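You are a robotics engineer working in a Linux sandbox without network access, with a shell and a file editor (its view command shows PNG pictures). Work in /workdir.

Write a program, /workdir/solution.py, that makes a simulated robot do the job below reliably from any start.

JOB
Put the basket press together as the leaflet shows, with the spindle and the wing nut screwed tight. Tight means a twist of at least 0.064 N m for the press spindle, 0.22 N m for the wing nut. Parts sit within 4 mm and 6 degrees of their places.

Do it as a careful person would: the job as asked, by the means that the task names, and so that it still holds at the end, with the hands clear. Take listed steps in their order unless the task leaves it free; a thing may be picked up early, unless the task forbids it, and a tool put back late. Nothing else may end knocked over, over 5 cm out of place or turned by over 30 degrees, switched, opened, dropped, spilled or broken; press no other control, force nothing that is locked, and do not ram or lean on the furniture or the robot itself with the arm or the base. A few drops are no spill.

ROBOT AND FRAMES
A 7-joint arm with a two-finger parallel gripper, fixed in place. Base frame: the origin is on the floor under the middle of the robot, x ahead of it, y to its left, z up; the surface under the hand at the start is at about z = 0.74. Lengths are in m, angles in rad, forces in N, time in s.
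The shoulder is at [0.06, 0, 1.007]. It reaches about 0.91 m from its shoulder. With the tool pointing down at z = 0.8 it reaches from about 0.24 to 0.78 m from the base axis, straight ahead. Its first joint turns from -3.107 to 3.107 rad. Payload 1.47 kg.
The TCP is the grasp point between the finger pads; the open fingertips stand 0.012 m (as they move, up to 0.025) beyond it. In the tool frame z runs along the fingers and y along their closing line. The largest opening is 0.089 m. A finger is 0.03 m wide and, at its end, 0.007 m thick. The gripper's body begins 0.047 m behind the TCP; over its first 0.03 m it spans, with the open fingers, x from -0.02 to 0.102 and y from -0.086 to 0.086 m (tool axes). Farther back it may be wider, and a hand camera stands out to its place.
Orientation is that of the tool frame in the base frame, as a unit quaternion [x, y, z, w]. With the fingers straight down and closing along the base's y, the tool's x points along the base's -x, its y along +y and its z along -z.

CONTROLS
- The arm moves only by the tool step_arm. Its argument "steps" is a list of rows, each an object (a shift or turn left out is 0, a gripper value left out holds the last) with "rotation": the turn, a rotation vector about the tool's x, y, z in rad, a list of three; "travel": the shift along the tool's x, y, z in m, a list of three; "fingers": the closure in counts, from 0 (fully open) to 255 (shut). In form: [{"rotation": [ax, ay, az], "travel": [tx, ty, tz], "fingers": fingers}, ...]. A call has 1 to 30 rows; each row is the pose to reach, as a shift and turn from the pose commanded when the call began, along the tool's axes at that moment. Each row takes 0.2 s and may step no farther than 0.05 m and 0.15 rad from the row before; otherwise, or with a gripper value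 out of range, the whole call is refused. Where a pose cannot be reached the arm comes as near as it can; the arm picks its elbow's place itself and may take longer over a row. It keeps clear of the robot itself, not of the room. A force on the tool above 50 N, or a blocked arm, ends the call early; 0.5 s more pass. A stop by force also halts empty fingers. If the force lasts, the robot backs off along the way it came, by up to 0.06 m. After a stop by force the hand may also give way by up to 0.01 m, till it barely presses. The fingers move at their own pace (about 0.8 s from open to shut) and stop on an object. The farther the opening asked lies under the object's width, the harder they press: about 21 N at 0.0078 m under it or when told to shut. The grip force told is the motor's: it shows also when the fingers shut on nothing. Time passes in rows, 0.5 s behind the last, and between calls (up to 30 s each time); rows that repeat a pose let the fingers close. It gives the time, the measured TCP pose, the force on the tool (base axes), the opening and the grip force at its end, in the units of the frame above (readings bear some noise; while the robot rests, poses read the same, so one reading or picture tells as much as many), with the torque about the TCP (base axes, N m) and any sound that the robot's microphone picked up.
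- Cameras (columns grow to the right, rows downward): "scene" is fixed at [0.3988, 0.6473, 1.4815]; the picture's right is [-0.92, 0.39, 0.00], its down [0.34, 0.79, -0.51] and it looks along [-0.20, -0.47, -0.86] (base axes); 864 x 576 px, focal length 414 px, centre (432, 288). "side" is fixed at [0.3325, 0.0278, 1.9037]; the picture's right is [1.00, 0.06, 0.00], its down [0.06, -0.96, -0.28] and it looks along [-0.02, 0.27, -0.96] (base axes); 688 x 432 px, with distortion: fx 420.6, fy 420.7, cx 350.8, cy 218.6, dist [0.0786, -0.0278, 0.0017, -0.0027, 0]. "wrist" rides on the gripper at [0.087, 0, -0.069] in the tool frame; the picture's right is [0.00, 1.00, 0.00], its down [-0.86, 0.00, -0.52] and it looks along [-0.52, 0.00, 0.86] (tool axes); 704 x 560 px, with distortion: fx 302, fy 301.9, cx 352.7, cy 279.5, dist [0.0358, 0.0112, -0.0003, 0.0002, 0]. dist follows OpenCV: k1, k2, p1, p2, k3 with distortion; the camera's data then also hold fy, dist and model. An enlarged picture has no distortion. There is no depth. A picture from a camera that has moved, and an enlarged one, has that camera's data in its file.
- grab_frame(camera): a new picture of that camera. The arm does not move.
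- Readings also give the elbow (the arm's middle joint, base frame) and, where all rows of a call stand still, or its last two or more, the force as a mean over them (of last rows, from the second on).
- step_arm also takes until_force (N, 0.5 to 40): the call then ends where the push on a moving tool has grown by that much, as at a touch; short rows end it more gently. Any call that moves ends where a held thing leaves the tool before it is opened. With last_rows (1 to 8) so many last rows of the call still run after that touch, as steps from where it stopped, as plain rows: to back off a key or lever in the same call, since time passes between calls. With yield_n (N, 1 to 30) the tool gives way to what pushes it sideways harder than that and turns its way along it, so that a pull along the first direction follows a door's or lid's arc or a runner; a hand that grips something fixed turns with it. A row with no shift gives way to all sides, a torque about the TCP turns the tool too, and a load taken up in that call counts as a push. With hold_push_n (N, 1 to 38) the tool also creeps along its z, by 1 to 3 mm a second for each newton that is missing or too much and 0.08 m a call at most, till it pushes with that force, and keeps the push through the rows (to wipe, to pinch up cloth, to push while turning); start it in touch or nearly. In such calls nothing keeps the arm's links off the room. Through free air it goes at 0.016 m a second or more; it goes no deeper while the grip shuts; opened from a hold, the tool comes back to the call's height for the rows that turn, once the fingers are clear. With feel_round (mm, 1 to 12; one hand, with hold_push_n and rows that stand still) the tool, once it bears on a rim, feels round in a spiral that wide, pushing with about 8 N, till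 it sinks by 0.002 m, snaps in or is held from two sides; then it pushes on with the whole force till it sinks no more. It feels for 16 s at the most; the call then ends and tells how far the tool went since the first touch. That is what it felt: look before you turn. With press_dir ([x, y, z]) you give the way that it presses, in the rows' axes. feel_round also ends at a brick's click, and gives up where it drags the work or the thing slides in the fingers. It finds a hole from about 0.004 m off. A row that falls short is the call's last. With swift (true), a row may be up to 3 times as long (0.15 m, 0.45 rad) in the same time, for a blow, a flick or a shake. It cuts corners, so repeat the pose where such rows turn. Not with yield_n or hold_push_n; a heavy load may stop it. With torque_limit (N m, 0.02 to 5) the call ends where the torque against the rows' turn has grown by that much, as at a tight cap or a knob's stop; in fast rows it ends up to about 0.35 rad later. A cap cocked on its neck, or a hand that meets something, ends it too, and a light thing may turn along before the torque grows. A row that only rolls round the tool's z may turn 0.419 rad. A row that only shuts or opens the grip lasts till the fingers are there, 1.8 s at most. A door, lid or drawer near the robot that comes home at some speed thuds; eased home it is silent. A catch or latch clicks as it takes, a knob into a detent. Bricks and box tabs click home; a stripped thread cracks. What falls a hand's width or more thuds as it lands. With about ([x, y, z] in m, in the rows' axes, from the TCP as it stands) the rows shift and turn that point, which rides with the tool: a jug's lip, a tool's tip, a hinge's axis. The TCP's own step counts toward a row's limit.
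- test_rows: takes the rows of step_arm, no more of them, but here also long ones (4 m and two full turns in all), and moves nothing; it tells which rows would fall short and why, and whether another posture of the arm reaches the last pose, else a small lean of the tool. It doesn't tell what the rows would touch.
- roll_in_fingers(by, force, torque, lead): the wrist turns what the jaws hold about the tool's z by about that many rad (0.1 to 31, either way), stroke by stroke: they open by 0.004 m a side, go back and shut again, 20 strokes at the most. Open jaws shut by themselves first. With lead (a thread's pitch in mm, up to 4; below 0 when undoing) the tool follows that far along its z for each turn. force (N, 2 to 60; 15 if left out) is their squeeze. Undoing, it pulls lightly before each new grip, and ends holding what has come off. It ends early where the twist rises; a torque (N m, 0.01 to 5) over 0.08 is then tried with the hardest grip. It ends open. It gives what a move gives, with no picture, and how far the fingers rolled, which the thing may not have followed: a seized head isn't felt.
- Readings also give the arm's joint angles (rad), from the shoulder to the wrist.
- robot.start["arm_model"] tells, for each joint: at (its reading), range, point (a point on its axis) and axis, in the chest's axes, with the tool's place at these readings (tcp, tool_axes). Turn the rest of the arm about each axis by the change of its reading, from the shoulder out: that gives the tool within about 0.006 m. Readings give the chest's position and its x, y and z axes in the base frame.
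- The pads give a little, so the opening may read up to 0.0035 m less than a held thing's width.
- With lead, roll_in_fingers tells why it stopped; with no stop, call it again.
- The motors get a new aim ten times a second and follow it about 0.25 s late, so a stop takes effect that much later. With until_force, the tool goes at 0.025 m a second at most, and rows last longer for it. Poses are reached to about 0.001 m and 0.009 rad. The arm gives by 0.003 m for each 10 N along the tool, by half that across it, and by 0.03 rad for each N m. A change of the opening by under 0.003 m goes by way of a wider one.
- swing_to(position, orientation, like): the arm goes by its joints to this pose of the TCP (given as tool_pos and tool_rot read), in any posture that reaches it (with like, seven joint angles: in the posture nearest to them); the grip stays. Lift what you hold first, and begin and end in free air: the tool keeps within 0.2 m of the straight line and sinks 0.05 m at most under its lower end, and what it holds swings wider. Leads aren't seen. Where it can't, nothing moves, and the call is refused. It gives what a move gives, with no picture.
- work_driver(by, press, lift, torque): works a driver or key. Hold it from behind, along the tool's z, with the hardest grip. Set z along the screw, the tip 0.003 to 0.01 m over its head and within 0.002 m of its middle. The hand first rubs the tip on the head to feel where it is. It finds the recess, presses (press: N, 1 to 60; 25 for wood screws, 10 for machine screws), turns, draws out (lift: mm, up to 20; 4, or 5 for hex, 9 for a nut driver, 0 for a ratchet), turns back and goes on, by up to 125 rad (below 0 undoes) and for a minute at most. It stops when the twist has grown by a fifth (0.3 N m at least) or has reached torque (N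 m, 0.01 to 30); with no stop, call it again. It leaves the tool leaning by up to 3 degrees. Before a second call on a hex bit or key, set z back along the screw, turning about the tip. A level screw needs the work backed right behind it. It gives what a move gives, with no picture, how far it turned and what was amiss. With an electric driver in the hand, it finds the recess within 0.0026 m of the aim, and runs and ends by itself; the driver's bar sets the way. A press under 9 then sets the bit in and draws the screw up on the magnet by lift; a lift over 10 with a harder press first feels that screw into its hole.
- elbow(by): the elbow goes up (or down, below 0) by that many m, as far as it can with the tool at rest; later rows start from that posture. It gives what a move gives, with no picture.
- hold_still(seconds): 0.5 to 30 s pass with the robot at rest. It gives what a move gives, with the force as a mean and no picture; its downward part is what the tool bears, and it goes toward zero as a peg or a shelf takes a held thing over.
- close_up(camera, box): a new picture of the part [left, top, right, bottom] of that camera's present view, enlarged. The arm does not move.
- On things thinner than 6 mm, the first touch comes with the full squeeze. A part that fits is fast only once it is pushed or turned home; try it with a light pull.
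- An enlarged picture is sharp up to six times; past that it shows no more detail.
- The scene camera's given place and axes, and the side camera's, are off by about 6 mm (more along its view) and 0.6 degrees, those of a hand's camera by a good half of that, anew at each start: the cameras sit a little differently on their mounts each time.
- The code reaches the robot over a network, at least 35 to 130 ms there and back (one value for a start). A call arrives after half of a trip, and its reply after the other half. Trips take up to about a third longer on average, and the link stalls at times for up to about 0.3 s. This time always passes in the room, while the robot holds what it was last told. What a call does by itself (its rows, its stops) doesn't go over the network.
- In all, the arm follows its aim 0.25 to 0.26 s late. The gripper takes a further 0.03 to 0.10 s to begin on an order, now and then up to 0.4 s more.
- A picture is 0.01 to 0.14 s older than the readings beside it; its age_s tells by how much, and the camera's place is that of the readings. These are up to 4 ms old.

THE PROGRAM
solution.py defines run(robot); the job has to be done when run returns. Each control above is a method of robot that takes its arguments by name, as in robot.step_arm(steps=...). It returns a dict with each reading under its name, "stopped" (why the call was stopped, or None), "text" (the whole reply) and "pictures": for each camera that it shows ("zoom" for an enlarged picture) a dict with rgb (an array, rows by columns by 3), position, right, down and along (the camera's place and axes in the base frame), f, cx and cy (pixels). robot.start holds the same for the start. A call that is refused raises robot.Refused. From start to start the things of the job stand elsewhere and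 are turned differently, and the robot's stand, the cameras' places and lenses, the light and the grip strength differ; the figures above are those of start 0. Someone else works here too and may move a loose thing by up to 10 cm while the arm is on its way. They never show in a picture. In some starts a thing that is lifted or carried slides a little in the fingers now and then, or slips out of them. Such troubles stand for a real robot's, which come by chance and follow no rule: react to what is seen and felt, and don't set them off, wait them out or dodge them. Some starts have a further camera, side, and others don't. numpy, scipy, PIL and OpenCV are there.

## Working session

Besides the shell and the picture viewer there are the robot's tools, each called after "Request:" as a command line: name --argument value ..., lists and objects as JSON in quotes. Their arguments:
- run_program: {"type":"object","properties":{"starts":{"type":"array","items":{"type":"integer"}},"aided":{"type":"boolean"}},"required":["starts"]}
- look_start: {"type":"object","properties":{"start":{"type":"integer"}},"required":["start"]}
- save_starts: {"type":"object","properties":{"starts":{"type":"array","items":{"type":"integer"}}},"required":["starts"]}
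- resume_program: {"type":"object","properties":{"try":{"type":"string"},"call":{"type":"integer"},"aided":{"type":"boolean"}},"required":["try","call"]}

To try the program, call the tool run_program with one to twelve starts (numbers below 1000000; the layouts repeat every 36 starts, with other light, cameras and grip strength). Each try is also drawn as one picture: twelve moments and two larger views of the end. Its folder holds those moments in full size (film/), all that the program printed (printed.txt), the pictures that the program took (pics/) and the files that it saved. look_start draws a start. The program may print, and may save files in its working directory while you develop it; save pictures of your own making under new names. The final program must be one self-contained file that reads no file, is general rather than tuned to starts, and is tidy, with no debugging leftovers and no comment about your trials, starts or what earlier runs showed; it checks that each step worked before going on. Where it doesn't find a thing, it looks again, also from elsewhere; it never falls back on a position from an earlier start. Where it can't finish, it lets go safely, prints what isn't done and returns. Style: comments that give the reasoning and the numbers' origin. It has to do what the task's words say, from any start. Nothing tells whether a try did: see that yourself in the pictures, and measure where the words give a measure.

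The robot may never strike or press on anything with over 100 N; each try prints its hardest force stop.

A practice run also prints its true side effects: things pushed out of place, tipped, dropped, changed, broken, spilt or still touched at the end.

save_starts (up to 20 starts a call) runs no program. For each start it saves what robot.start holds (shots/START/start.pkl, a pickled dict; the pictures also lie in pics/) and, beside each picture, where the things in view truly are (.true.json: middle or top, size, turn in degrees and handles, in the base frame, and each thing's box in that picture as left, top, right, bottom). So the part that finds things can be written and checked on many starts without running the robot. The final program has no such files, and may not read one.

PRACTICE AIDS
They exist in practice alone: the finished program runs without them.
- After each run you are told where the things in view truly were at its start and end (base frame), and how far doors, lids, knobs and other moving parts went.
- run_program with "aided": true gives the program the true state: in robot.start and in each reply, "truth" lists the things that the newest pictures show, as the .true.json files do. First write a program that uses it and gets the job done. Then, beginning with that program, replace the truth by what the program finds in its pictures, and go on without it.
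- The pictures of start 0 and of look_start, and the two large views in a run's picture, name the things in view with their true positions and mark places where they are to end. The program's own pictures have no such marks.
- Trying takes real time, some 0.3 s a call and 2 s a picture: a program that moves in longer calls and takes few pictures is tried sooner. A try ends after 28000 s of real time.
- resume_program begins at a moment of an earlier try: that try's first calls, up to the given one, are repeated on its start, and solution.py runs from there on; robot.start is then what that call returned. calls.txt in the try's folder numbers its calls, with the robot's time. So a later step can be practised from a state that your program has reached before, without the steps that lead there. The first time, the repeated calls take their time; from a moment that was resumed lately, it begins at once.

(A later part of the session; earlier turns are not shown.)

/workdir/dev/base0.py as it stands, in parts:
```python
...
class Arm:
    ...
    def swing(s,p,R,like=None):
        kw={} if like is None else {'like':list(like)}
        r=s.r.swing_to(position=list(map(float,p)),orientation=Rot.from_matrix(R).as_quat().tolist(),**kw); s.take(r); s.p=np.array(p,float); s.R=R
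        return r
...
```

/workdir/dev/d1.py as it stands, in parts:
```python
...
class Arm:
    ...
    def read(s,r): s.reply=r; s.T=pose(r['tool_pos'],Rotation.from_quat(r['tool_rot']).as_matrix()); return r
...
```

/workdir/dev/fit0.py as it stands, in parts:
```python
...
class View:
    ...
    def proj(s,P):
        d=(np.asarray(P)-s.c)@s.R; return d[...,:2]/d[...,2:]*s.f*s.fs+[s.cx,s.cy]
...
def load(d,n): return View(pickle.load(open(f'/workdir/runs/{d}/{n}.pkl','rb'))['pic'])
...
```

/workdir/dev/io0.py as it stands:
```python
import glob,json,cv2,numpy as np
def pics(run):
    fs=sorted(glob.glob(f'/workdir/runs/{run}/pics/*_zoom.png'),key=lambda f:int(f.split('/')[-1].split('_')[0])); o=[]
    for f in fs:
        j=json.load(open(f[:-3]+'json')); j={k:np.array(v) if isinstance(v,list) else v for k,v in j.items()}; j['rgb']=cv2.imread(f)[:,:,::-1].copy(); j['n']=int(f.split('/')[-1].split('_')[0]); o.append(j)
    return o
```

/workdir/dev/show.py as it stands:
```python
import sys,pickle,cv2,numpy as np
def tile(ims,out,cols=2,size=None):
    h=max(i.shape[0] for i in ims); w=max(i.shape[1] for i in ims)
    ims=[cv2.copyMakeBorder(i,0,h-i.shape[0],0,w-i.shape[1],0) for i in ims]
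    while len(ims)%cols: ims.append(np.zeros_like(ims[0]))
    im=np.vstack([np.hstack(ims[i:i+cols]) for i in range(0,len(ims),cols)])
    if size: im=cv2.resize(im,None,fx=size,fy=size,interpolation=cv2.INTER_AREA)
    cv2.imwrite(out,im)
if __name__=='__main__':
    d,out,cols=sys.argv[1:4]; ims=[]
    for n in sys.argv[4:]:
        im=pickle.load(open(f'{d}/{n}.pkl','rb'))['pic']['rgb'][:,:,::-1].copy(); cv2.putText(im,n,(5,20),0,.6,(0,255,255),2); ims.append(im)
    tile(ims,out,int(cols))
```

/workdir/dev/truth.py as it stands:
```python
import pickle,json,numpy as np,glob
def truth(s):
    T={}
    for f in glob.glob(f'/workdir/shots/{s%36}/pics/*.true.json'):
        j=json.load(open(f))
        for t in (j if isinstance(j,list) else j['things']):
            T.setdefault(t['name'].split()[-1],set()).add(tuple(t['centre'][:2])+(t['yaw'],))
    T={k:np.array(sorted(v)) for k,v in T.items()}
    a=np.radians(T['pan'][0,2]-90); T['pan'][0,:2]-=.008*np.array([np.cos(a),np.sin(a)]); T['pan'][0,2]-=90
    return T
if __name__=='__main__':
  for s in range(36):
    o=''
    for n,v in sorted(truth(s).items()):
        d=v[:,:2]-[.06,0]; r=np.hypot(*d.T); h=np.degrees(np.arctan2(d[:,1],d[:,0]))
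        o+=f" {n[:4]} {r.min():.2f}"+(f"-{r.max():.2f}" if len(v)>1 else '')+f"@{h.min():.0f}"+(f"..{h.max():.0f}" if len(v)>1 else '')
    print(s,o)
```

View /workdir/dev/a.jpg

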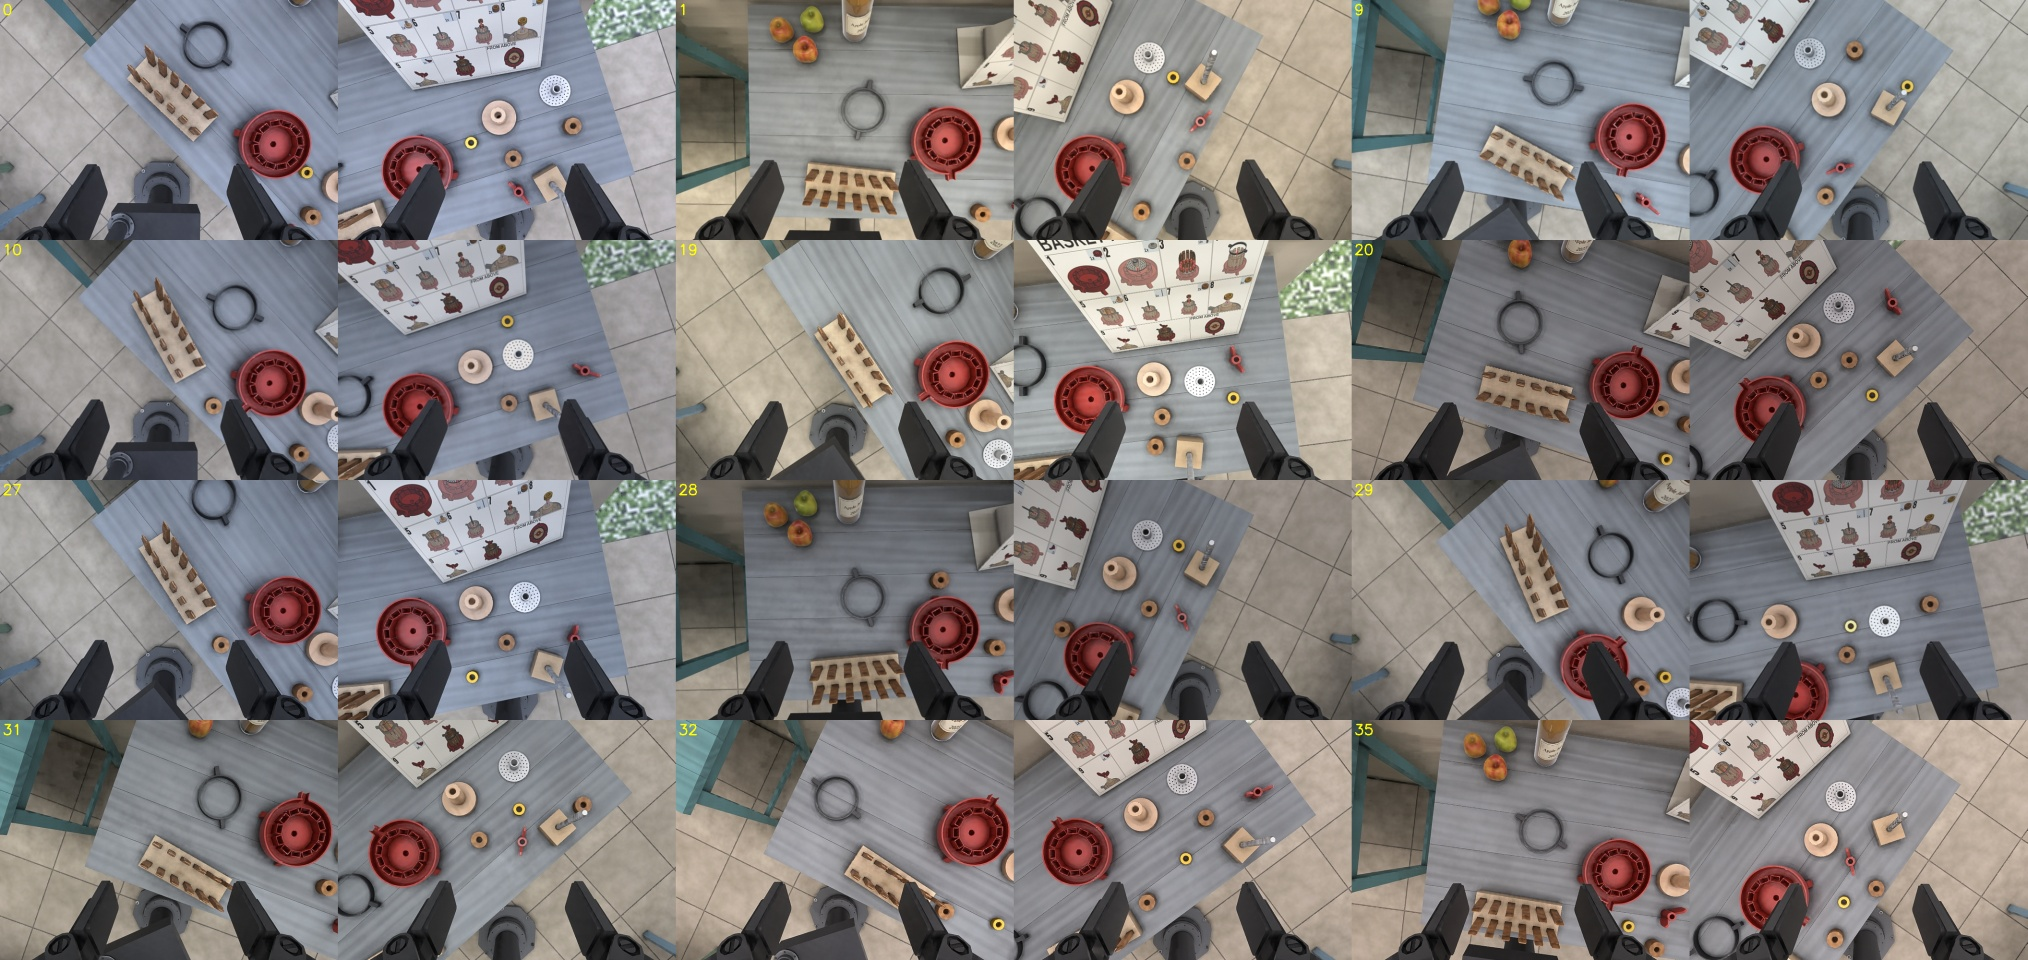

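```bash
cd /workdir/dev; python3 - <<'EOF'
import sys; sys.path.insert(0,'/workdir/dev')
from io0 import *; from fit0 import View; from truth import truth
np.set_printoptions(precision=2,suppress=True,linewidth=200)
for s in [0,1,9,10,19,20,28,31,32]:
    P=pics(f'013_start{s}'); T=truth(s); V=[View(p) for p in P[1:4]]
    def col(v,pts):
        uv=v.proj(pts).round().astype(int); ok=(uv[:,0]>=0)&(uv[:,0]<704)&(uv[:,1]>=0)&(uv[:,1]<330); return np.median(v.im[uv[ok,1],uv[ok,0]],0) if ok.sum()>5 else np.full(3,np.nan)
    a=np.arange(60)*np.pi/30; ring=lambda c,r,z:np.c_[c[0]+r*np.cos(a),c[1]+r*np.sin(a),np.full(60,z)]
    o=f'{s:2d}'
    for v,names in ((V[0],[('hoop',.0675,.75),('pan',.085,.785)]),(V[2],[('follower',.043,.754),('disc',.047,.743)])):
        t=col(v,ring(T['pan'][0],.15,.74)); o+=f' T{t.round()}'
        for n,r,z in names:
            c=np.log(col(v,ring(T[n][0],r,z))/t); o+=f' {n[:3]}{np.array([c[0]-c[1],c[1]-c[2],c[1]])}'
    print(o)
ims=[]
from show import tile
for s in [0,1,28]:
    P=pics(f'013_start{s}'); T=truth(s); v=View(P[2]); t=col(v,ring(T['pan'][0],.15,.74))
    for p in (P[3],):
        L=np.log((cv2.GaussianBlur(p['rgb'].astype('f4'),(0,0),.8)+4)/(t+4))[:500]
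        for m in (L[...,0]-L[...,1],L[...,1]-L[...,2],L[...,1]/1.5+.3):
            im=cv2.applyColorMap(np.clip((m+.1)/.9*255,0,255).astype('u1'),cv2.COLORMAP_TURBO); im[:14,:256]=cv2.applyColorMap(np.tile(np.arange(256,dtype='u1'),(14,1)),cv2.COLORMAP_TURBO); ims.append(im)
tile(ims,'a.jpg',3,.85)
EOF
```

```text
 0 T[139. 148. 169.] hoo[-0.01 -0.05 -1.04] pan[ 0.83  0.04 -1.  ] T[147. 157. 179.] fol[0.19 0.18 0.21] dis[0.03 0.06 0.34]
 1 T[160. 157. 154.] hoo[-0.01  0.01 -0.42] pan[ 0.71  0.06 -0.83] T[154. 154. 151.] fol[0.18 0.2  0.26] dis[0.02 0.01 0.32]
 9 T[151. 158. 171.] hoo[-0.01 -0.01 -0.66] pan[ 0.76  0.05 -0.9 ] T[136. 145. 157.] fol[0.18 0.19 0.28] dis[0.02 0.02 0.32]
10 T[132. 139. 157.] hoo[-0.01 -0.   -0.5 ] pan[ 0.91  0.06 -1.05] T[131. 137. 155.] fol[0.16 0.17 0.28] dis[0.05 0.1  0.35]
19 T[153. 154. 155.] hoo[-0.01  0.   -0.86] pan[ 0.83  0.07 -0.91] T[156. 158. 158.] fol[0.12 0.16 0.33] dis[0.01 0.01 0.42]
20 T[117. 116. 120.] hoo[ 0.01 -0.01 -0.73] pan[ 0.76  0.06 -0.92] T[113. 112. 115.] fol[0.19 0.19 0.27] dis[0.01 0.01 0.42]
28 T[120. 121. 128.] hoo[-0.02  0.01 -0.5 ] pan[ 0.72  0.05 -0.84] T[109. 112. 118.] fol[0.19 0.21 0.26] dis[0.02 0.02 0.32]
31 T[129. 130. 135.] hoo[-0.03  0.   -0.9 ] pan[ 0.85  0.08 -0.95] T[130. 132. 137.] fol[0.18 0.2  0.27] dis[0.01 0.02 0.24]
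32 T[144. 141. 146.] hoo[-0.01  0.01 -0.44] pan[ 0.86  0.09 -1.02] T[131. 130. 134.] fol[0.19 0.2  0.3 ] dis[0.02 0.02 0.33]
```

View /workdir/dev/a.jpg

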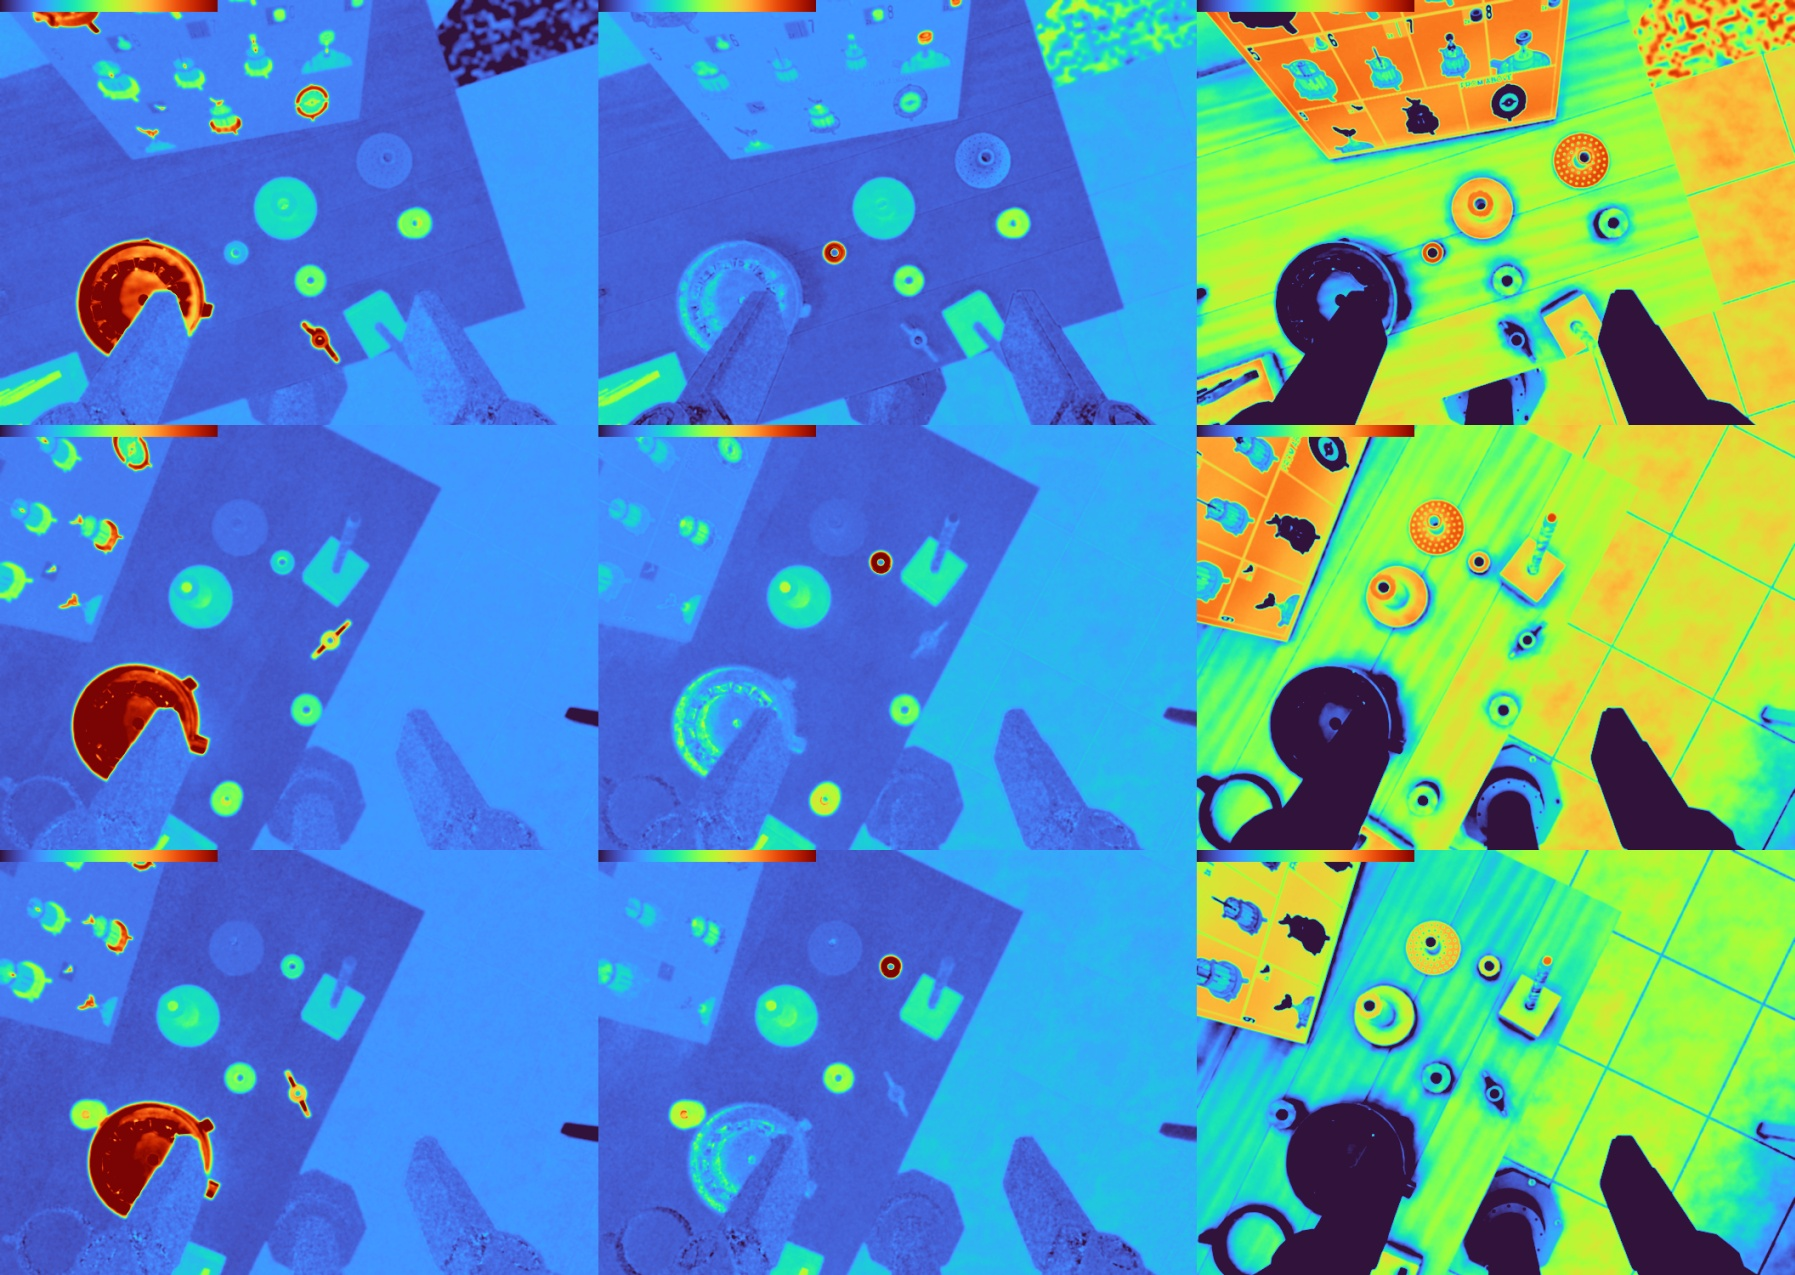

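```bash
cd /workdir/dev/src; cat > 10_geometry.py <<'EOF'
import itertools

import cv2
import numpy as np
from scipy.ndimage import gaussian_filter1d
from scipy.spatial.transform import Rotation

PI = np.pi
UP = np.array([0.0, 0.0, 1.0])


# ---------------------------------------------------------------------------
# Poses (4 x 4 matrices) and solids
# ---------------------------------------------------------------------------

def turn(axis, angle):
    """Rotation matrix about the x (0), y (1) or z (2) axis."""
    return Rotation.from_rotvec(np.eye(3)[axis] * angle).as_matrix()


def pose(p=(0, 0, 0), R=np.eye(3)):
    T = np.eye(4)
    T[:3, :3], T[:3, 3] = R, p
    return T


def upright(p, yaw=0.0):
    return pose(p, turn(2, yaw))


def spin(angle):
    return upright((0, 0, 0), angle)


def shifted(T, by):
    return pose(T[:3, 3] + by, T[:3, :3])


def inverse(T):
    return pose(-T[:3, :3].T @ T[:3, 3], T[:3, :3].T)


def apply(T, points):
    return np.asarray(points) @ T[:3, :3].T + T[:3, 3]


def rotvec(R):
    return Rotation.from_matrix(R[:3, :3]).as_rotvec()


def yaw_of(T):
    return np.arctan2(T[1, 0] - T[0, 1], T[0, 0] + T[1, 1])


def lean_of(T):
    return np.arccos(np.clip(T[2, 2], -1, 1))


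def wrap(angle, period=2 * PI):
    return (angle + period / 2) % period - period / 2


def level(angle):
    """Level unit vector with this heading."""
    return np.array([np.cos(angle), np.sin(angle), 0.0])


def length(v):
    return np.linalg.norm(v, axis=-1)


def apart(A, B):
    """Level distance between two poses."""
    return length(A[:2, 3] - B[:2, 3])


def ramp(x, low, high):
    return np.clip((x - low) / (high - low), 0, 1)


class Solids:
    """A set of boxes and tubes, for clearances and for what hides what.

    Each has a pose, three half sizes and, for a tube, the radius of the middle of its wall
    (below 0 for a box); the first half size of a tube is half its wall.
    """

    def __init__(self, poses=(), halves=(), radii=()):
        self.poses = np.reshape(poses, (-1, 4, 4))
        self.halves = np.reshape(halves, (-1, 3))
        self.radii = np.reshape(radii, -1)

    def __add__(self, other):
        return Solids(np.concatenate([self.poses, other.poses]), np.concatenate([self.halves, other.halves]),
                      np.concatenate([self.radii, other.radii]))

    def at(self, T):
        return Solids(T @ self.poses, self.halves, self.radii)

    def near(self, points, within):
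        """Those solids that may come within this distance of the points."""
        low, high = points.min(0), points.max(0)
        centres = self.poses[:, :3, 3]
        sizes = self.halves + np.maximum(self.radii, 0)[:, None] * [1, 1, 0]
        spans = np.einsum('nij,nj->ni', abs(self.poses[:, :3, :3]), sizes) + within
        keep = ((centres + spans > low) & (centres - spans < high)).all(1)
        return Solids(self.poses[keep], self.halves[keep], self.radii[keep])

    def distance(self, points):
        """Distance of each point from the nearest solid, below 0 inside one."""
        if not len(self.radii):
            return np.ones(len(points))
        local = (points[None] - self.poses[:, None, :3, 3]) @ self.poses[:, :3, :3]
        out = abs(local) - self.halves[:, None]
        tubes = self.radii >= 0
        radial = np.hypot(local[tubes, :, 0], local[tubes, :, 1])
        out[tubes, :, 0] = abs(radial - self.radii[tubes, None]) - self.halves[tubes, :1]
        out[tubes, :, 1] = -1
        return (length(np.maximum(out, 0)) + np.minimum(out.max(-1), 0)).min(0)

    def hide(self, points, eye):
        """Which of the points can't be seen from eye: each ray is walked in steps that skip no solid."""
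        solids = self.near(np.vstack([points, eye]), 0)
        spans = length(eye - points)
        rays = (eye - points) / spans[:, None]
        gone = np.full(len(points), 0.002)
        hidden = np.zeros(len(points), bool)
        for _ in range(40):
            live = ~hidden & (gone < spans)
            if not live.any():
                break
            gap = solids.distance(points[live] + gone[live, None] * rays[live])
            hidden[live] = gap < -0.0002
            gone[live] += np.maximum(gap, 0.0015)
        return hidden

    def skin(self, pitch):
        """Points on the surfaces, about pitch apart."""
        def spread(half):
            return np.linspace(-half, half, int(np.ceil(2 * half / pitch)) + 1)

        points = []
        for T, half, radius in zip(self.poses, self.halves, self.radii):
            if radius < 0:
                grid = np.array(list(itertools.product(*map(spread, half))))
                points.append(apply(T, grid[(abs(grid) > half - 1e-9).any(1)]))
                continue
            for r, z in itertools.product(radius + spread(half[0]), spread(half[2])):
                if r >= 0 and (abs(r - radius) > half[0] - 1e-9 or abs(z) > half[2] - 1e-9):
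                    angles = np.linspace(0, 2 * PI, int(2 * PI * r / pitch) + 4, endpoint=False)
                    points.append(apply(T, np.c_[r * np.cos(angles), r * np.sin(angles), z + 0 * angles]))
        return np.vstack(points)


def box(xs, ys, zs):
    """A box between these bounds; a single number stands for minus and plus that."""
    bounds = np.array([(-b, b) if np.isscalar(b) else sorted(b) for b in (xs, ys, zs)])
    return Solids(pose(bounds.mean(1)), (bounds[:, 1] - bounds[:, 0]) / 2, -1)


def tube(radius, bottom, top, bore=None):
    inner = -radius if bore is None else bore
    wall = (radius - inner) / 2
    return Solids(pose((0, 0, (bottom + top) / 2)), (wall, wall, (top - bottom) / 2), radius - wall)


def joined(solids):
    return sum(solids, Solids())
EOF
cat > 20_parts.py <<'EOF'


# ---------------------------------------------------------------------------
# The kit. Sizes were measured in enlarged pictures; each part's origin is the middle of its
# underside, with z up as the leaflet shows it.
# ---------------------------------------------------------------------------

TABLE = 0.74                       # as the task gives it; the calibration corrects what is seen of it
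FLOOR = 0.045                      # of the pan, above the table
SOCKET_RING, SOCKET_TOP = 0.062, 0.067
STAVE_SHOULDER, STAVE_TOP = 0.094, 0.110
RACK_FLOOR, RACK_TOP = 0.006, 0.028
RACK_HOLES = [(0.046 * (i - 2.5), y) for i in range(6) for y in (-0.032, 0.032)]
STAND_FLOOR, STAND_TOP = 0.004, 0.040
SPINDLE_LENGTH = 0.196
PITCH = 0.003                      # of the spindle's thread


def circle(radius, z, ridge=False):
    """Samples of an edge: a row for each, with its place, its direction and whether it is a bright line."""
    angles = np.linspace(0, 2 * PI, int(np.clip(radius * 1500, 20, 100)), endpoint=False)
    c, s, one = np.cos(angles), np.sin(angles), np.ones_like(angles)
    return np.c_[radius * c, radius * s, z * one, -s, c, 0 * one, ridge * one]


def line(*corners, pitch=0.004, ridge=False):
    """Samples of the straight edges from corner to corner."""
    rows = []
    for a, b in zip(np.array(corners[:-1], float), np.array(corners[1:], float)):
        count = max(2, int(length(b - a) / pitch))
        for share in np.arange(1, count + 1) / (count + 1):
            rows.append(np.r_[a + share * (b - a), (b - a) / length(b - a), ridge])
    return np.array(rows)


def frame(x, y, z, **how):
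    return line((-x, -y, z), (x, -y, z), (x, y, z), (-x, y, z), (-x, -y, z), **how)


def posts(x, y, bottom, top, **how):
    return np.vstack([line((i, j, bottom), (i, j, top), **how) for i in (-x, x) for j in (-y, y)])


def moved(edges, T):
    return np.c_[apply(T, edges[:, :3]), edges[:, 3:6] @ T[:3, :3].T, edges[:, 6]]


def both_ways(edges):
    return np.vstack([edges, moved(edges, spin(PI))])


class Shape:
    """A part's solids and edges, and how to spot it: by its colour at the height of its main face.

    flanks are round walls (radius, bottom, top), whose outline depends on the view; period is the
    turn after which the part looks the same (0: it is round).
    """

    def __init__(self, solids, edges, colour, face, flanks=(), period=0.0):
        self.solids, self.edges = solids, np.vstack(edges)
        self.colour, self.face, self.flanks, self.period = colour, face, flanks, period
        self.skin = solids.skin(0.01)
        self.radius = length(self.skin[:, :2]).max()
        self.height = self.skin[:, 2].max()

    def edges_from(self, eye):
        edges = [self.edges]
        for radius, bottom, top in self.flanks:
            aside = np.arccos(min(1, radius / length(eye[:2])))
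            for angle in np.arctan2(eye[1], eye[0]) + np.array([aside, -aside]):
                foot = radius * level(angle)
                edges.append(line(foot + bottom * UP, foot + top * UP))
        return np.vstack(edges)


def socket_pose(k):
    """Of a stave in socket k, in the pan's frame, whose x points along the spout."""
    return spin(k * PI / 6) @ upright((SOCKET_RING, 0, FLOOR), PI / 2)


def ring_shape(radius, height, mouth, colour):
    return Shape(tube(radius, 0, height), [circle(radius, height), circle(radius, 0), circle(mouth, height)],
                 colour, height, [(radius, 0, height)])


PAN = Shape(
    tube(0.098, 0, FLOOR - 0.002) + tube(0.1, 0.04, 0.059, bore=0.0958) + box((0.1, 0.124), 0.012, (0, 0.056))
    + tube(0.0708, 0.04, SOCKET_TOP - 0.001, bore=0.0535),
    [circle(0.1, 0.059), circle(0.0958, 0.059), circle(0.0083, FLOOR - 0.001)]
    + [moved(frame(0.0132, 0.0082, SOCKET_TOP - FLOOR, pitch=0.006, ridge=True), socket_pose(k)) for k in range(12)],
    'red', 0.055, period=2 * PI)
DISC = Shape(
    tube(0.051, 0, 0.003) + tube(0.014, 0, 0.024),
    [circle(0.051, 0.003), circle(0.014, 0.024), circle(0.0088, 0.022)], 'bright', 0.003, [(0.014, 0.003, 0.024)])
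FOLLOWER = Shape(
    tube(0.054, 0, 0.014) + tube(0.021, 0, 0.074),
    [circle(0.054, 0.014), circle(0.054, 0), circle(0.021, 0.074), circle(0.0088, 0.072)],
    'wood', 0.014, [(0.021, 0.014, 0.074)])
BLOCK = ring_shape(0.026, 0.022, 0.0095, 'brown')
WASHER = ring_shape(0.019, 0.012, 0.0092, 'yellow')
HOOP = Shape(
    tube(0.069, 0, 0.015, bore=0.066) + box((0.069, 0.098), 0.007, (0.002, 0.013))
    + box((-0.098, -0.069), 0.007, (0.002, 0.013)),
    [circle(radius, z) for radius in (0.066, 0.069) for z in (0, 0.015)]
    + [both_ways(line((0.07, -0.007, z), (0.098, -0.007, z), (0.098, 0.007, z), (0.07, 0.007, z), pitch=0.003))
       for z in (0.002, 0.013)],
    'dark', 0.008, period=PI)
WING = [(0.015, 0.024), (0.032, 0.04), (0.044, 0.04), (0.044, 0.028)]       # a wing's back, from the hub outward
NUT = Shape(
    tube(0.015, 0, 0.026) + box(0.03, 0.004, (0.008, 0.024)) + box((0.032, 0.044), 0.004, (0.026, 0.04))
    + box((-0.044, -0.032), 0.004, (0.026, 0.04)),
    [circle(0.015, 0.026), circle(0.0084, 0.026), circle(0.015, 0)]
    + [both_ways(line(*[(x, y, z) for x, z in WING], pitch=0.003)) for y in (-0.004, 0.004)]
    + [both_ways(line((0.044, -0.004, 0.04), (0.044, 0.004, 0.04), pitch=0.002))],
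    'red', 0.028, [(0.015, 0, 0.026)], period=PI)
STAVE = Shape(
    box(0.011, 0.006, (0, STAVE_SHOULDER)) + box(0.011, 0.003, (0, 0.104)) + box(0.009, 0.001, (0, STAVE_TOP)),
    [posts(0.011, 0.006, 0, STAVE_SHOULDER), frame(0.011, 0.006, 0, pitch=0.002),
     frame(0.011, 0.006, STAVE_SHOULDER, pitch=0.003), posts(0.011, 0.003, STAVE_SHOULDER, 0.104, pitch=0.003),
     frame(0.009, 0.001, STAVE_TOP, pitch=0.003)],
    'brown', STAVE_SHOULDER, period=PI)
RACK = Shape(
    box(0.143, 0.055, (0, RACK_TOP)),
    [frame(0.143, 0.055, z, pitch=0.008) for z in (0, RACK_TOP)], 'wood', RACK_TOP, period=PI)
STAND = Shape(
    box(0.04, 0.04, (0, STAND_TOP)),
    [frame(0.04, 0.04, 0), frame(0.04, 0.04, STAND_TOP), posts(0.04, 0.04, 0, STAND_TOP)],
    'wood', STAND_TOP, period=PI / 2)
SPINDLE = Shape(
    tube(0.008, 0.006, SPINDLE_LENGTH - 0.006) + tube(0.005, 0, SPINDLE_LENGTH),
    [circle(0.005, SPINDLE_LENGTH), circle(0.005, 0)], 'bright', SPINDLE_LENGTH,
    [(0.008, 0.006, SPINDLE_LENGTH - 0.006)])


# ---------------------------------------------------------------------------
# The hand and the arm
# ---------------------------------------------------------------------------

SHOULDER = np.array([0.06, 0.0, 1.007])
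OPEN = 0.089
FLIP = np.diag([1.0, -1.0, -1.0])
# The wrist camera in the tool frame, as the task gives it: its axes are right, down and along.
MOUNT = pose((0.0867, 0, -0.0693), np.array([[0, 1, 0], [-0.8556, 0, -0.5176], [-0.5176, 0, 0.8556]]).T)
# From arm_model: the wrist's centre lies so far behind the TCP and so far aside; the two links' lengths.
WRIST_BACK, WRIST_ASIDE, UPPER_ARM, FOREARM = 0.247, 0.076, 0.298, 0.351


def fingertip(width):
    """How far the fingertips stand beyond the TCP: they ride on links of 55 mm (12 mm open, 25 mm shut)."""
    return np.sqrt(0.055 ** 2 - (0.0355 - (OPEN - width) / 2) ** 2) - 0.030


def finger_solids(width):
    """Pad, back of the finger and linkage on both sides, in the tool frame."""
    tip, solids = fingertip(width), Solids()
    for side in (-1, 1):
        for half, thick, front, back in ((0.015, 0.007, 0, 0.02), (0.015, 0.013, 0.02, 0.038),
                                         (0.018, 0.034, 0.038, 0.07)):
            solids += box(half, (side * width / 2, side * (width / 2 + thick)), (tip - front, tip - back))
    return solids


PALM = box((-0.02, 0.04), 0.06, (-0.047, -0.09))
# The palm, the camera with its bracket, the gripper's body with the housing on its back, and the wrist.
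HAND_SKIN = (PALM + box((0.04, 0.108), 0.05, (-0.047, -0.105)) + box((-0.065, 0.045), 0.055, (-0.09, -0.15))
             + tube(0.05, -0.29, -0.15)).skin(0.014)


def hand_pose(p, yaw, tilt=0.0):
    """Fingers down, the camera on the side that yaw points to; a tilt swings the fingertips that way."""
    return pose(p, turn(2, yaw) @ FLIP @ turn(1, tilt))


def polar(p):
    """Distance and heading of a point from the arm's first axis."""
    return length(p[:2] - SHOULDER[:2]), np.arctan2(p[1] - SHOULDER[1], p[0] - SHOULDER[0])


def cartesian(distance, heading, z):
    return SHOULDER * [1, 1, 0] + distance * level(heading) + z * UP


def wrist_of(T):
    behind = T[:3, 3] - WRIST_BACK * T[:3, 2]
    out = behind - SHOULDER
    out -= (out @ T[:3, 2]) * T[:3, 2]
    return behind - WRIST_ASIDE * out / length(out)


def slack(T):
    """How much farther the arm could stretch at this pose."""
    return UPPER_ARM + FOREARM - length(wrist_of(T) - SHOULDER)


def forearm_line(T):
    """Points along the forearm, with the elbow up."""
    wrist = wrist_of(T)
    span = min(length(wrist - SHOULDER), UPPER_ARM + FOREARM - 1e-6)
    along = (wrist - SHOULDER) / length(wrist - SHOULDER)
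    across = UP - along[2] * along
    ahead = (span ** 2 + UPPER_ARM ** 2 - FOREARM ** 2) / (2 * span)
    elbow = SHOULDER + ahead * along + np.sqrt(max(0, UPPER_ARM ** 2 - ahead ** 2)) * across / length(across)
    return np.linspace(wrist, elbow, 12)


def to_joint_like(T):
    """A pose as distance, heading, height, roll of the wrist and lean: straight lines in these suit the arm."""
    distance, heading = polar(T[:3, 3])
    yaw = yaw_of(T[:3, :3] @ FLIP)
    return np.r_[distance, heading, T[2, 3], wrap(yaw - heading), rotvec(turn(2, -yaw) @ T[:3, :3] @ FLIP)]


def from_joint_like(c):
    return pose(cartesian(*c[:3]), turn(2, c[1] + c[3]) @ Rotation.from_rotvec(c[4:]).as_matrix() @ FLIP)
EOF
cat > 30_vision.py <<'EOF'


# ---------------------------------------------------------------------------
# Seeing: colours say roughly where a part is, its edges say exactly
# ---------------------------------------------------------------------------

class View:
    """A picture of the wrist camera. error (shift, turn) is how the camera really sits on its mount."""

    def __init__(self, picture, width, error):
        axes = np.array([picture['right'], picture['down'], picture['along']]).T
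        self.told = pose(picture['position'], Rotation.from_matrix(axes).as_matrix())
        self.tool = self.told @ inverse(MOUNT)
        self.f = picture['f']
        self.centre = np.array([picture['cx'], picture['cy']]) - 0.5
        self.size = np.array(picture['rgb'].shape[1::-1])
        self.hand = (finger_solids(width) + PALM).at(self.tool)
        # Logarithms make the light's strength and cast mere offsets; the 10 calms the grain in dark places.
        red, green, blue = np.log(cv2.GaussianBlur(picture['rgb'].astype('f4'), (0, 0), 0.8) + 10).transpose(2, 0, 1)
        self.image = np.dstack([(red + green + blue) / 3, red - green, green - blue])
        self.slopes, self.colours = {}, None
        self.correct(error)

    def correct(self, error):
        self.camera = self.told @ pose(error[:3], Rotation.from_rotvec(error[3:]).as_matrix())
        self.eye = self.camera[:3, 3]

    def pixels(self, points):
        local = (points - self.eye) @ self.camera[:3, :3]
        return local[..., :2] / np.maximum(local[..., 2:], 1e-3) * self.f + self.centre

    def shows(self, pixels):
        return ((pixels > 3) & (pixels < self.size - 4)).all(-1)

    def scale(self, point):
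        """Pixels to the metre at this point."""
        return self.f / max(0.03, (point - self.eye) @ self.camera[:3, 2])

    def normals(self, edges):
        along = self.pixels(edges[..., :3] + 1e-4 * edges[..., 3:6]) - self.pixels(edges[..., :3])
        return along[..., ::-1] * [-1, 1] / (length(along)[..., None] + 1e-12)

    def slope(self, octave):
        """The structure tensor (xx, xy, yy) of the picture, blurred by 2 ** octave pixels."""
        if octave not in self.slopes:
            image = cv2.GaussianBlur(self.image, (0, 0), 2.0 ** octave)
            down, right = np.gradient(image * 2.0 ** octave, axis=(0, 1))
            self.slopes[octave] = np.dstack([(right * right).sum(2), (right * down).sum(2), (down * down).sum(2)])
        return self.slopes[octave]

    def mask(self, solids):
        """The pixels that these solids cover."""
        mask = np.zeros(self.size[::-1], 'u1')
        for one in zip(solids.poses, solids.halves, solids.radii):
            outline = np.clip(self.pixels(Solids(*one).skin(0.03)), -1e4, 1e4).astype('i4')
            cv2.fillConvexPoly(mask, cv2.convexHull(outline), 1)
        return mask > 0


def sample(image, pixels):
    """The image at these pixels (an array with one or two leading axes), 0 outside."""
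    grid = np.atleast_3d(pixels.astype('f4').T).T if pixels.ndim < 3 else pixels.astype('f4')
    values = cv2.remap(image, np.ascontiguousarray(grid), None, cv2.INTER_LINEAR)
    return values.reshape(pixels.shape[:-1] + image.shape[2:])


def seen_edges(shape, T, view, others):
    """The part's edges (in its own frame) that the view shows when it stands at T."""
    edges = shape.edges_from(apply(inverse(T), view.eye))
    edges = edges[view.shows(view.pixels(apply(T, edges[:, :3])))]
    if not len(edges):
        return edges
    return edges[~(shape.solids.at(T) + others + view.hand).hide(apply(T, edges[:, :3]), view.eye)]


def find_edges(view, edges, within):
    """For each edge sample, the offset (pixels, along its normal) and strength of the picture's edge there."""
    pixels, normals = view.pixels(edges[:, :3]), view.normals(edges)
    steps = np.arange(-within - 3, within + 3.01, 0.5)
    across = pixels[:, None] + steps[:, None] * normals[:, None]
    along = normals[:, None, ::-1] * [-1, 1]
    profile = sum(sample(view.image, across + k * along) for k in (-1.5, 0, 1.5)) / 3
    strength = length(np.gradient(profile, 0.5, axis=1) * [1, 1.5, 1.5])
    light = profile[..., 0]
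    ridge = gaussian_filter1d(light, 1.5, axis=1) - gaussian_filter1d(light, 4, axis=1)
    strength = np.where(edges[:, 6:] > 0, np.maximum(ridge, 0), strength)
    left, middle, right = strength[:, :-2], strength[:, 1:-1], strength[:, 2:]
    steps = steps[1:-1]
    peaks = (middle >= left) & (middle >= right) & (abs(steps) <= within)
    best = (np.sqrt(middle) * peaks * np.exp(-0.5 * (steps / within) ** 2)).argmax(1)[:, None]
    a, b, c, peak = (np.take_along_axis(x, best, 1)[:, 0] for x in (left, middle, right, peaks))
    offset = steps[best[:, 0]] + 0.5 * np.clip(0.5 * (a - c) / (a - 2 * b + c - 1e-9), -1, 1)
    return pixels + offset[:, None] * normals, normals, b * peak * view.shows(pixels)


def nudged(T, step, axes):
    """T shifted and turned about its own origin by step (six numbers, along these axes)."""
    return pose(T[:3, 3] + axes @ step[:3], Rotation.from_rotvec(axes @ step[3:6]).as_matrix() @ T[:3, :3])


def search(shape, T, views, others, ranges, axes=np.eye(3), step=0.002):
    """Try all poses on a grid within ranges (six numbers) of T; the one whose edges lie best on the pictures'."""
    levers = np.array([1, 1, 1, shape.height, shape.height, shape.radius])
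    grids = [np.linspace(-r, r, 2 * int(np.ceil(r * lever / step)) + 1) for r, lever in zip(ranges, levers)]
    shifts = np.array(list(itertools.product(*grids[:3]))) @ axes.T
    best, best_score = T, -np.inf
    seen = [(view, seen_edges(shape, T, view, others)) for view in views]
    for turns in itertools.product(*grids[3:]):
        turned, score = nudged(T, np.r_[0, 0, 0, turns], axes), np.zeros(len(shifts))
        for view, edges in seen:
            edges = moved(edges[edges[:, 6] == 0], turned)
            if not len(edges):
                continue
            octave = int(np.clip(np.round(np.log2(0.7 * step * view.scale(T[:3, 3]))), 0, 3))
            xx, xy, yy = sample(view.slope(octave), view.pixels(edges[None, :, :3] + shifts[:, None])).transpose(2, 0, 1)
            x, y = view.normals(edges).T
            across = x * x * xx + 2 * x * y * xy + y * y * yy
            # Saturating, so that a faint edge counts nearly as a strong one; slope along the edge speaks against it.
            score += ((2 * across - xx - yy) / (xx + yy + 0.03 ** 2)).sum(1)
        if score.max() > best_score:
            best, best_score = shifted(turned, shifts[score.argmax()]), score.max()
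    return best


FAINT = 0.012      # the weakest edge that counts, in log brightness a pixel: some three times the grain


def refine(shape, T, views, others, free, axes=np.eye(3), within=0.003, error=None):
    """Fit the part's edges to the pictures. free says how far each of the pose's six numbers may well be off.

    Returns the pose and the share of the visible edges that were found where they should be. With error
    (changed in place), the camera's seat on its mount is fitted too.
    """
    spreads = np.r_[free, [0.005] * 3 + [0.01] * 3] if error is not None else np.array(free, float)
    used = np.flatnonzero(spreads)
    total = np.zeros(len(spreads))

    def misses(step, found):
        if error is not None:
            for view in views:
                view.correct(error + step[6:])
        moved_to = nudged(T, step, axes)
        return np.concatenate([((view.pixels(apply(moved_to, edges[:, :3])) - pixels) * normals).sum(1)
                               for (view, edges), (pixels, normals, _) in zip(seen, found)])

    for share in (1, 0.7, 0.5, 0.35, 0.25, 0.2, 0.2):
        if share in (1, 0.5):
            seen = [(view, seen_edges(shape, T, view, others)) for view in views]
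            seen = [(view, edges) for view, edges in seen if len(edges)]
        if not seen:
            return T, 0.0
        widths = [max(1.5, share * within * view.scale(T[:3, 3])) for view, _ in seen]
        found = [find_edges(view, moved(edges, T), width) for (view, edges), width in zip(seen, widths)]
        strong = np.concatenate([strength > FAINT for _, _, strength in found])
        width = np.concatenate([np.full(len(edges), w) for (_, edges), w in zip(seen, widths)])
        miss = misses(0 * total, found)
        slopes = np.array([(misses(1e-6 * np.eye(len(total))[i], found) - miss) / 1e-6 for i in used]).T
        prior = np.diag(4 / spreads[used] ** 2)      # neighbouring samples err alike, so each counts for less
        step = np.zeros(len(total))
        for _ in range(5):
            weights = strong / (1 + ((miss + slopes @ step[used]) / (0.35 * width)) ** 2)
            step[used] = -np.linalg.solve(slopes.T @ (slopes * weights[:, None]) + prior,
                                          slopes.T @ (weights * miss) + prior @ total[used])
        miss = misses(step, found)
        T, total = nudged(T, step, axes), total + step
        if error is not None:
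            error += step[6:]
    return T, (strong & (abs(miss) < 0.7 * width)).sum() / max(len(miss), 25)


def colours_of(view, table):
    """How much each pixel looks like each of the kit's colours, from its tint against the table's.

    In log(R/G), log(G/B) from the table's: red paint (0.5 and up, 0.1), brass (0.2, 0.5 and up), oak
    (0.35, 0.4), pale wood (0.19, 0.2), floor and leaflet (0.12, 0.12 at most), steel (0, 0).
    """
    if view.colours is None:
        light, a, b = (view.image - np.r_[0, table].astype('f4')).transpose(2, 0, 1)
        hand = cv2.dilate(view.mask(view.hand).astype('u1'), np.ones((9, 9))) > 0
        tint = np.maximum(abs(a), abs(b))
        grey = ((tint < 0.04) & ~hand).astype('f4')
        grey *= abs(light - np.median(light[grey > 0] if grey.any() else light)) < 0.3
        span = (view.size // 8 | 1).tolist()
        lighter = light - cv2.blur(light * grey, span) / (cv2.blur(grey, span) + 1e-6)
        red, yellow = ramp(a - b, 0.18, 0.3), ramp(b - a, 0.14, 0.26)
        warm = np.minimum(a, b) * (1 - red) * (1 - yellow)
        view.colours = dict(
            seen=~hand, red=red, yellow=yellow, wood=ramp(warm, 0.115, 0.15), brown=ramp(warm, 0.21, 0.27),
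            bright=ramp(lighter, 0.06, 0.16) * ramp(-tint, -0.13, -0.09),
            dark=ramp(-lighter, 0.1, 0.4) * ramp(-tint, -0.13, -0.09),
            bare=ramp(-tint, -0.06, -0.04) * (abs(lighter) < 0.25))
        view.colours = {name: (values * ~hand).astype('f4') for name, values in view.colours.items()}
    return view.colours


CELL = 0.003       # of the maps of the table
MAP_X, MAP_Y = np.arange(-0.3, 1.15, CELL), np.arange(-1.0, 1.1, CELL)     # all that the arm could reach in front


def map_of(views, table, colour, z, hiding=None):
    """The mean of a colour over the views, on the level plane at z, and how many views show each cell."""
    points = np.dstack(np.meshgrid(MAP_X, MAP_Y, [z], indexing='ij')).reshape(len(MAP_X), len(MAP_Y), 3)
    total, count = 0, 0
    for view in views:
        colours = colours_of(view, table)
        seen = colours['seen'] if hiding is None else colours['seen'] * ~view.mask(hiding)
        values = sample(np.dstack([colours[colour] * seen, seen]), view.pixels(points))
        total, count = total + values[..., 0], count + values[..., 1]
    return total / np.maximum(count, 0.5), count


def candidates(shape, views, table, count=4):
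    """Poses at which the part's colour fills its outline and stops there: (score, pose), the best first."""
    colour, _ = map_of(views, table, shape.colour, TABLE + shape.face)
    steps = np.arange(-int(shape.radius / CELL) - 8, int(shape.radius / CELL) + 9) * CELL
    cells = np.array(list(itertools.product(steps, steps, [0])))
    flat = Solids(shape.solids.poses, shape.solids.halves + UP, shape.solids.radii)
    yaws = np.arange(0, shape.period, max(0.1, 0.008 / shape.radius)) if 0 < shape.period <= PI else [0.0]
    scores = []
    for yaw in yaws:
        gap = flat.at(spin(yaw)).distance(cells).reshape(len(steps), -1)
        inside, around = gap < 0.001, (gap > 0.007) & (gap < 0.02)
        scores.append(cv2.filter2D(colour, -1, inside / inside.sum() - around / around.sum()))
    score, turned = np.max(scores, 0), np.argmax(scores, 0)
    found = []
    while len(found) < count and score.max() > 0.2:
        i, j = np.unravel_index(score.argmax(), score.shape)
        found.append((score[i, j], upright((MAP_X[i], MAP_Y[j], TABLE), yaws[turned[i, j]])))
        score[np.hypot(MAP_X[:, None] - MAP_X[i], MAP_Y - MAP_Y[j]) < min(shape.radius + 0.01, 0.07)] = 0
    return found
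EOF
cd ..; cat > lib.py <<'EOF'
import glob
for _f in sorted(glob.glob('/workdir/dev/src/*.py')): exec(compile(open(_f).read(),_f,'exec'))
from io0 import pics
from truth import truth
from show import tile
import pickle,time
np.set_printoptions(precision=4,suppress=True,linewidth=200)
def overlay(pic,view,items,scale=1.5,others=None,hand=False):
    im=cv2.resize(pic['rgb'][:,:,::-1],None,fx=scale,fy=scale,interpolation=cv2.INTER_CUBIC)
    if hand:
        c,_=cv2.findContours(cv2.resize(view.mask(view.hand).astype('u1'),im.shape[1::-1]),cv2.RETR_LIST,cv2.CHAIN_APPROX_NONE); cv2.drawContours(im,c,-1,(255,255,0),1)
    for sh,T in items:
        e=seen_edges(sh,T,view,Solids() if others is None else others)
        if len(e):
            for u in (view.pixels(apply(T,e[:,:3]))+.5)*scale-.5: cv2.circle(im,tuple((u*16).round().astype(int)),18,(0,255,0),-1,16,4)
    return im
def pk(d,n): return pickle.load(open(f'/workdir/runs/{d}/{n}.pkl','rb'))
EOF
ls ../runs/005_start23/*.pkl | xargs -n1 basename | tr '\n' ' '
cat > t1.py <<'EOF'
from lib import *
err=np.array([.64,-1.07,5,-2.55,-11.06,9.35])/1000
ims=[]
for name,sh,xy,yaw,z in [('nut',NUT,(.5086,-.1332),.08,0),('disc',DISC,(.656,-.352),0,0),('follower',FOLLOWER,(.667,-.198),0,0),('washer',WASHER,(.4194,-.1453),0,0),('block',BLOCK,(.5624,-.2228),0,0),('hoop',HOOP,(.763,.297),np.radians(76),0)]:
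    P=[pickle.load(open(f,'rb')) for f in sorted(glob.glob(f'/workdir/runs/005_start23/{name}[0-9].pkl'))]
    V=[View(p['pic'],p['w'],err) for p in P]; t=time.time()
    T=upright((*xy,TABLE+z),yaw); T=search(sh,T,V,Solids(),[.004,.004,0,0,0,.1*(sh.period>0)])
    T,q=refine(sh,T,V,Solids(),[.005,.005,.003,0,0,.1*(sh.period>0)]); print(name,T[:3,3],yaw_of(T),q,time.time()-t,[round(refine(sh,T,[v],Solids(),[.005,.005,0,0,0,0])[1],2) for v in V],[1000*(refine(sh,T,[v],Solids(),[.005,.005,0,0,0,0])[0]-T)[:2,3].round(4) for v in V])
    for p,v in list(zip(P,V))[::1 if name=='nut' else -9]: ims.append(overlay(p['pic'],v,[(sh,T)],1))
tile(ims,'a.jpg',3,.9)
EOF
python3 t1.py
```

```text
block0.pkl block1.pkl block2.pkl block3.pkl disc0.pkl disc3.pkl follower0.pkl follower3.pkl hand_scene.pkl hand_scene2.pkl hand_side2.pkl hoop0.pkl hoop3.pkl nut0.pkl nut1.pkl nut2.pkl nut3.pkl pan0.pkl pan1.pkl pan2.pkl pan3.pkl spindle0.pkl spindle1.pkl spindle2.pkl spindle3.pkl stave0.pkl stave1.pkl stave2.pkl stave3.pkl washer0.pkl washer1.pkl washer2.pkl washer3.pkl nut [ 0.5087 -0.1332  0.7402] 0.0830441554119155 0.7296137339055794 0.308380126953125 [np.float64(0.79), np.float64(0.72), np.float64(0.69), np.float64(0.7)] [array([-0.1, -0. ]), array([-0.1,  0.2]), array([0.1, 0.2]), array([ 0.2, -0.3])]
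disc [ 0.6548 -0.3529  0.7398] 0.0 0.730593607305936 0.13075900077819824 [np.float64(0.71), np.float64(0.8)] [array([-0.1, -0.1]), array([0., 0.])]
follower [ 0.6667 -0.199   0.7425] 0.0 0.8013245033112583 0.14815139770507812 [np.float64(0.88), np.float64(0.74)] [array([0.2, 0.2]), array([-0.1, -0.1])]
washer [ 0.4193 -0.1452  0.7393] 0.0 0.7170542635658915 0.2494068145751953 [np.float64(0.65), np.float64(0.77), np.float64(0.85), np.float64(0.74)] [array([ 0.4, -0.7]), array([-0.1,  0.1]), array([ 0.1, -0. ]), array([ 0.5, -0.9])]
block [ 0.5621 -0.2226  0.7392] 0.0 0.6513761467889908 0.31452131271362305 [np.float64(0.69), np.float64(0.73), np.float64(0.76), np.float64(0.72)] [array([0.5, 0.1]), array([-0.1,  0.3]), array([-0. , -0.1]), array([ 0.7, -1. ])]
hoop [0.7661 0.2949 0.7381] 1.3565683140924207 0.42016806722689076 0.1860361099243164 [np.float64(0.42), np.float64(0.47)] [array([0.1, 0.1]), array([-0.3, -0.3])]
```

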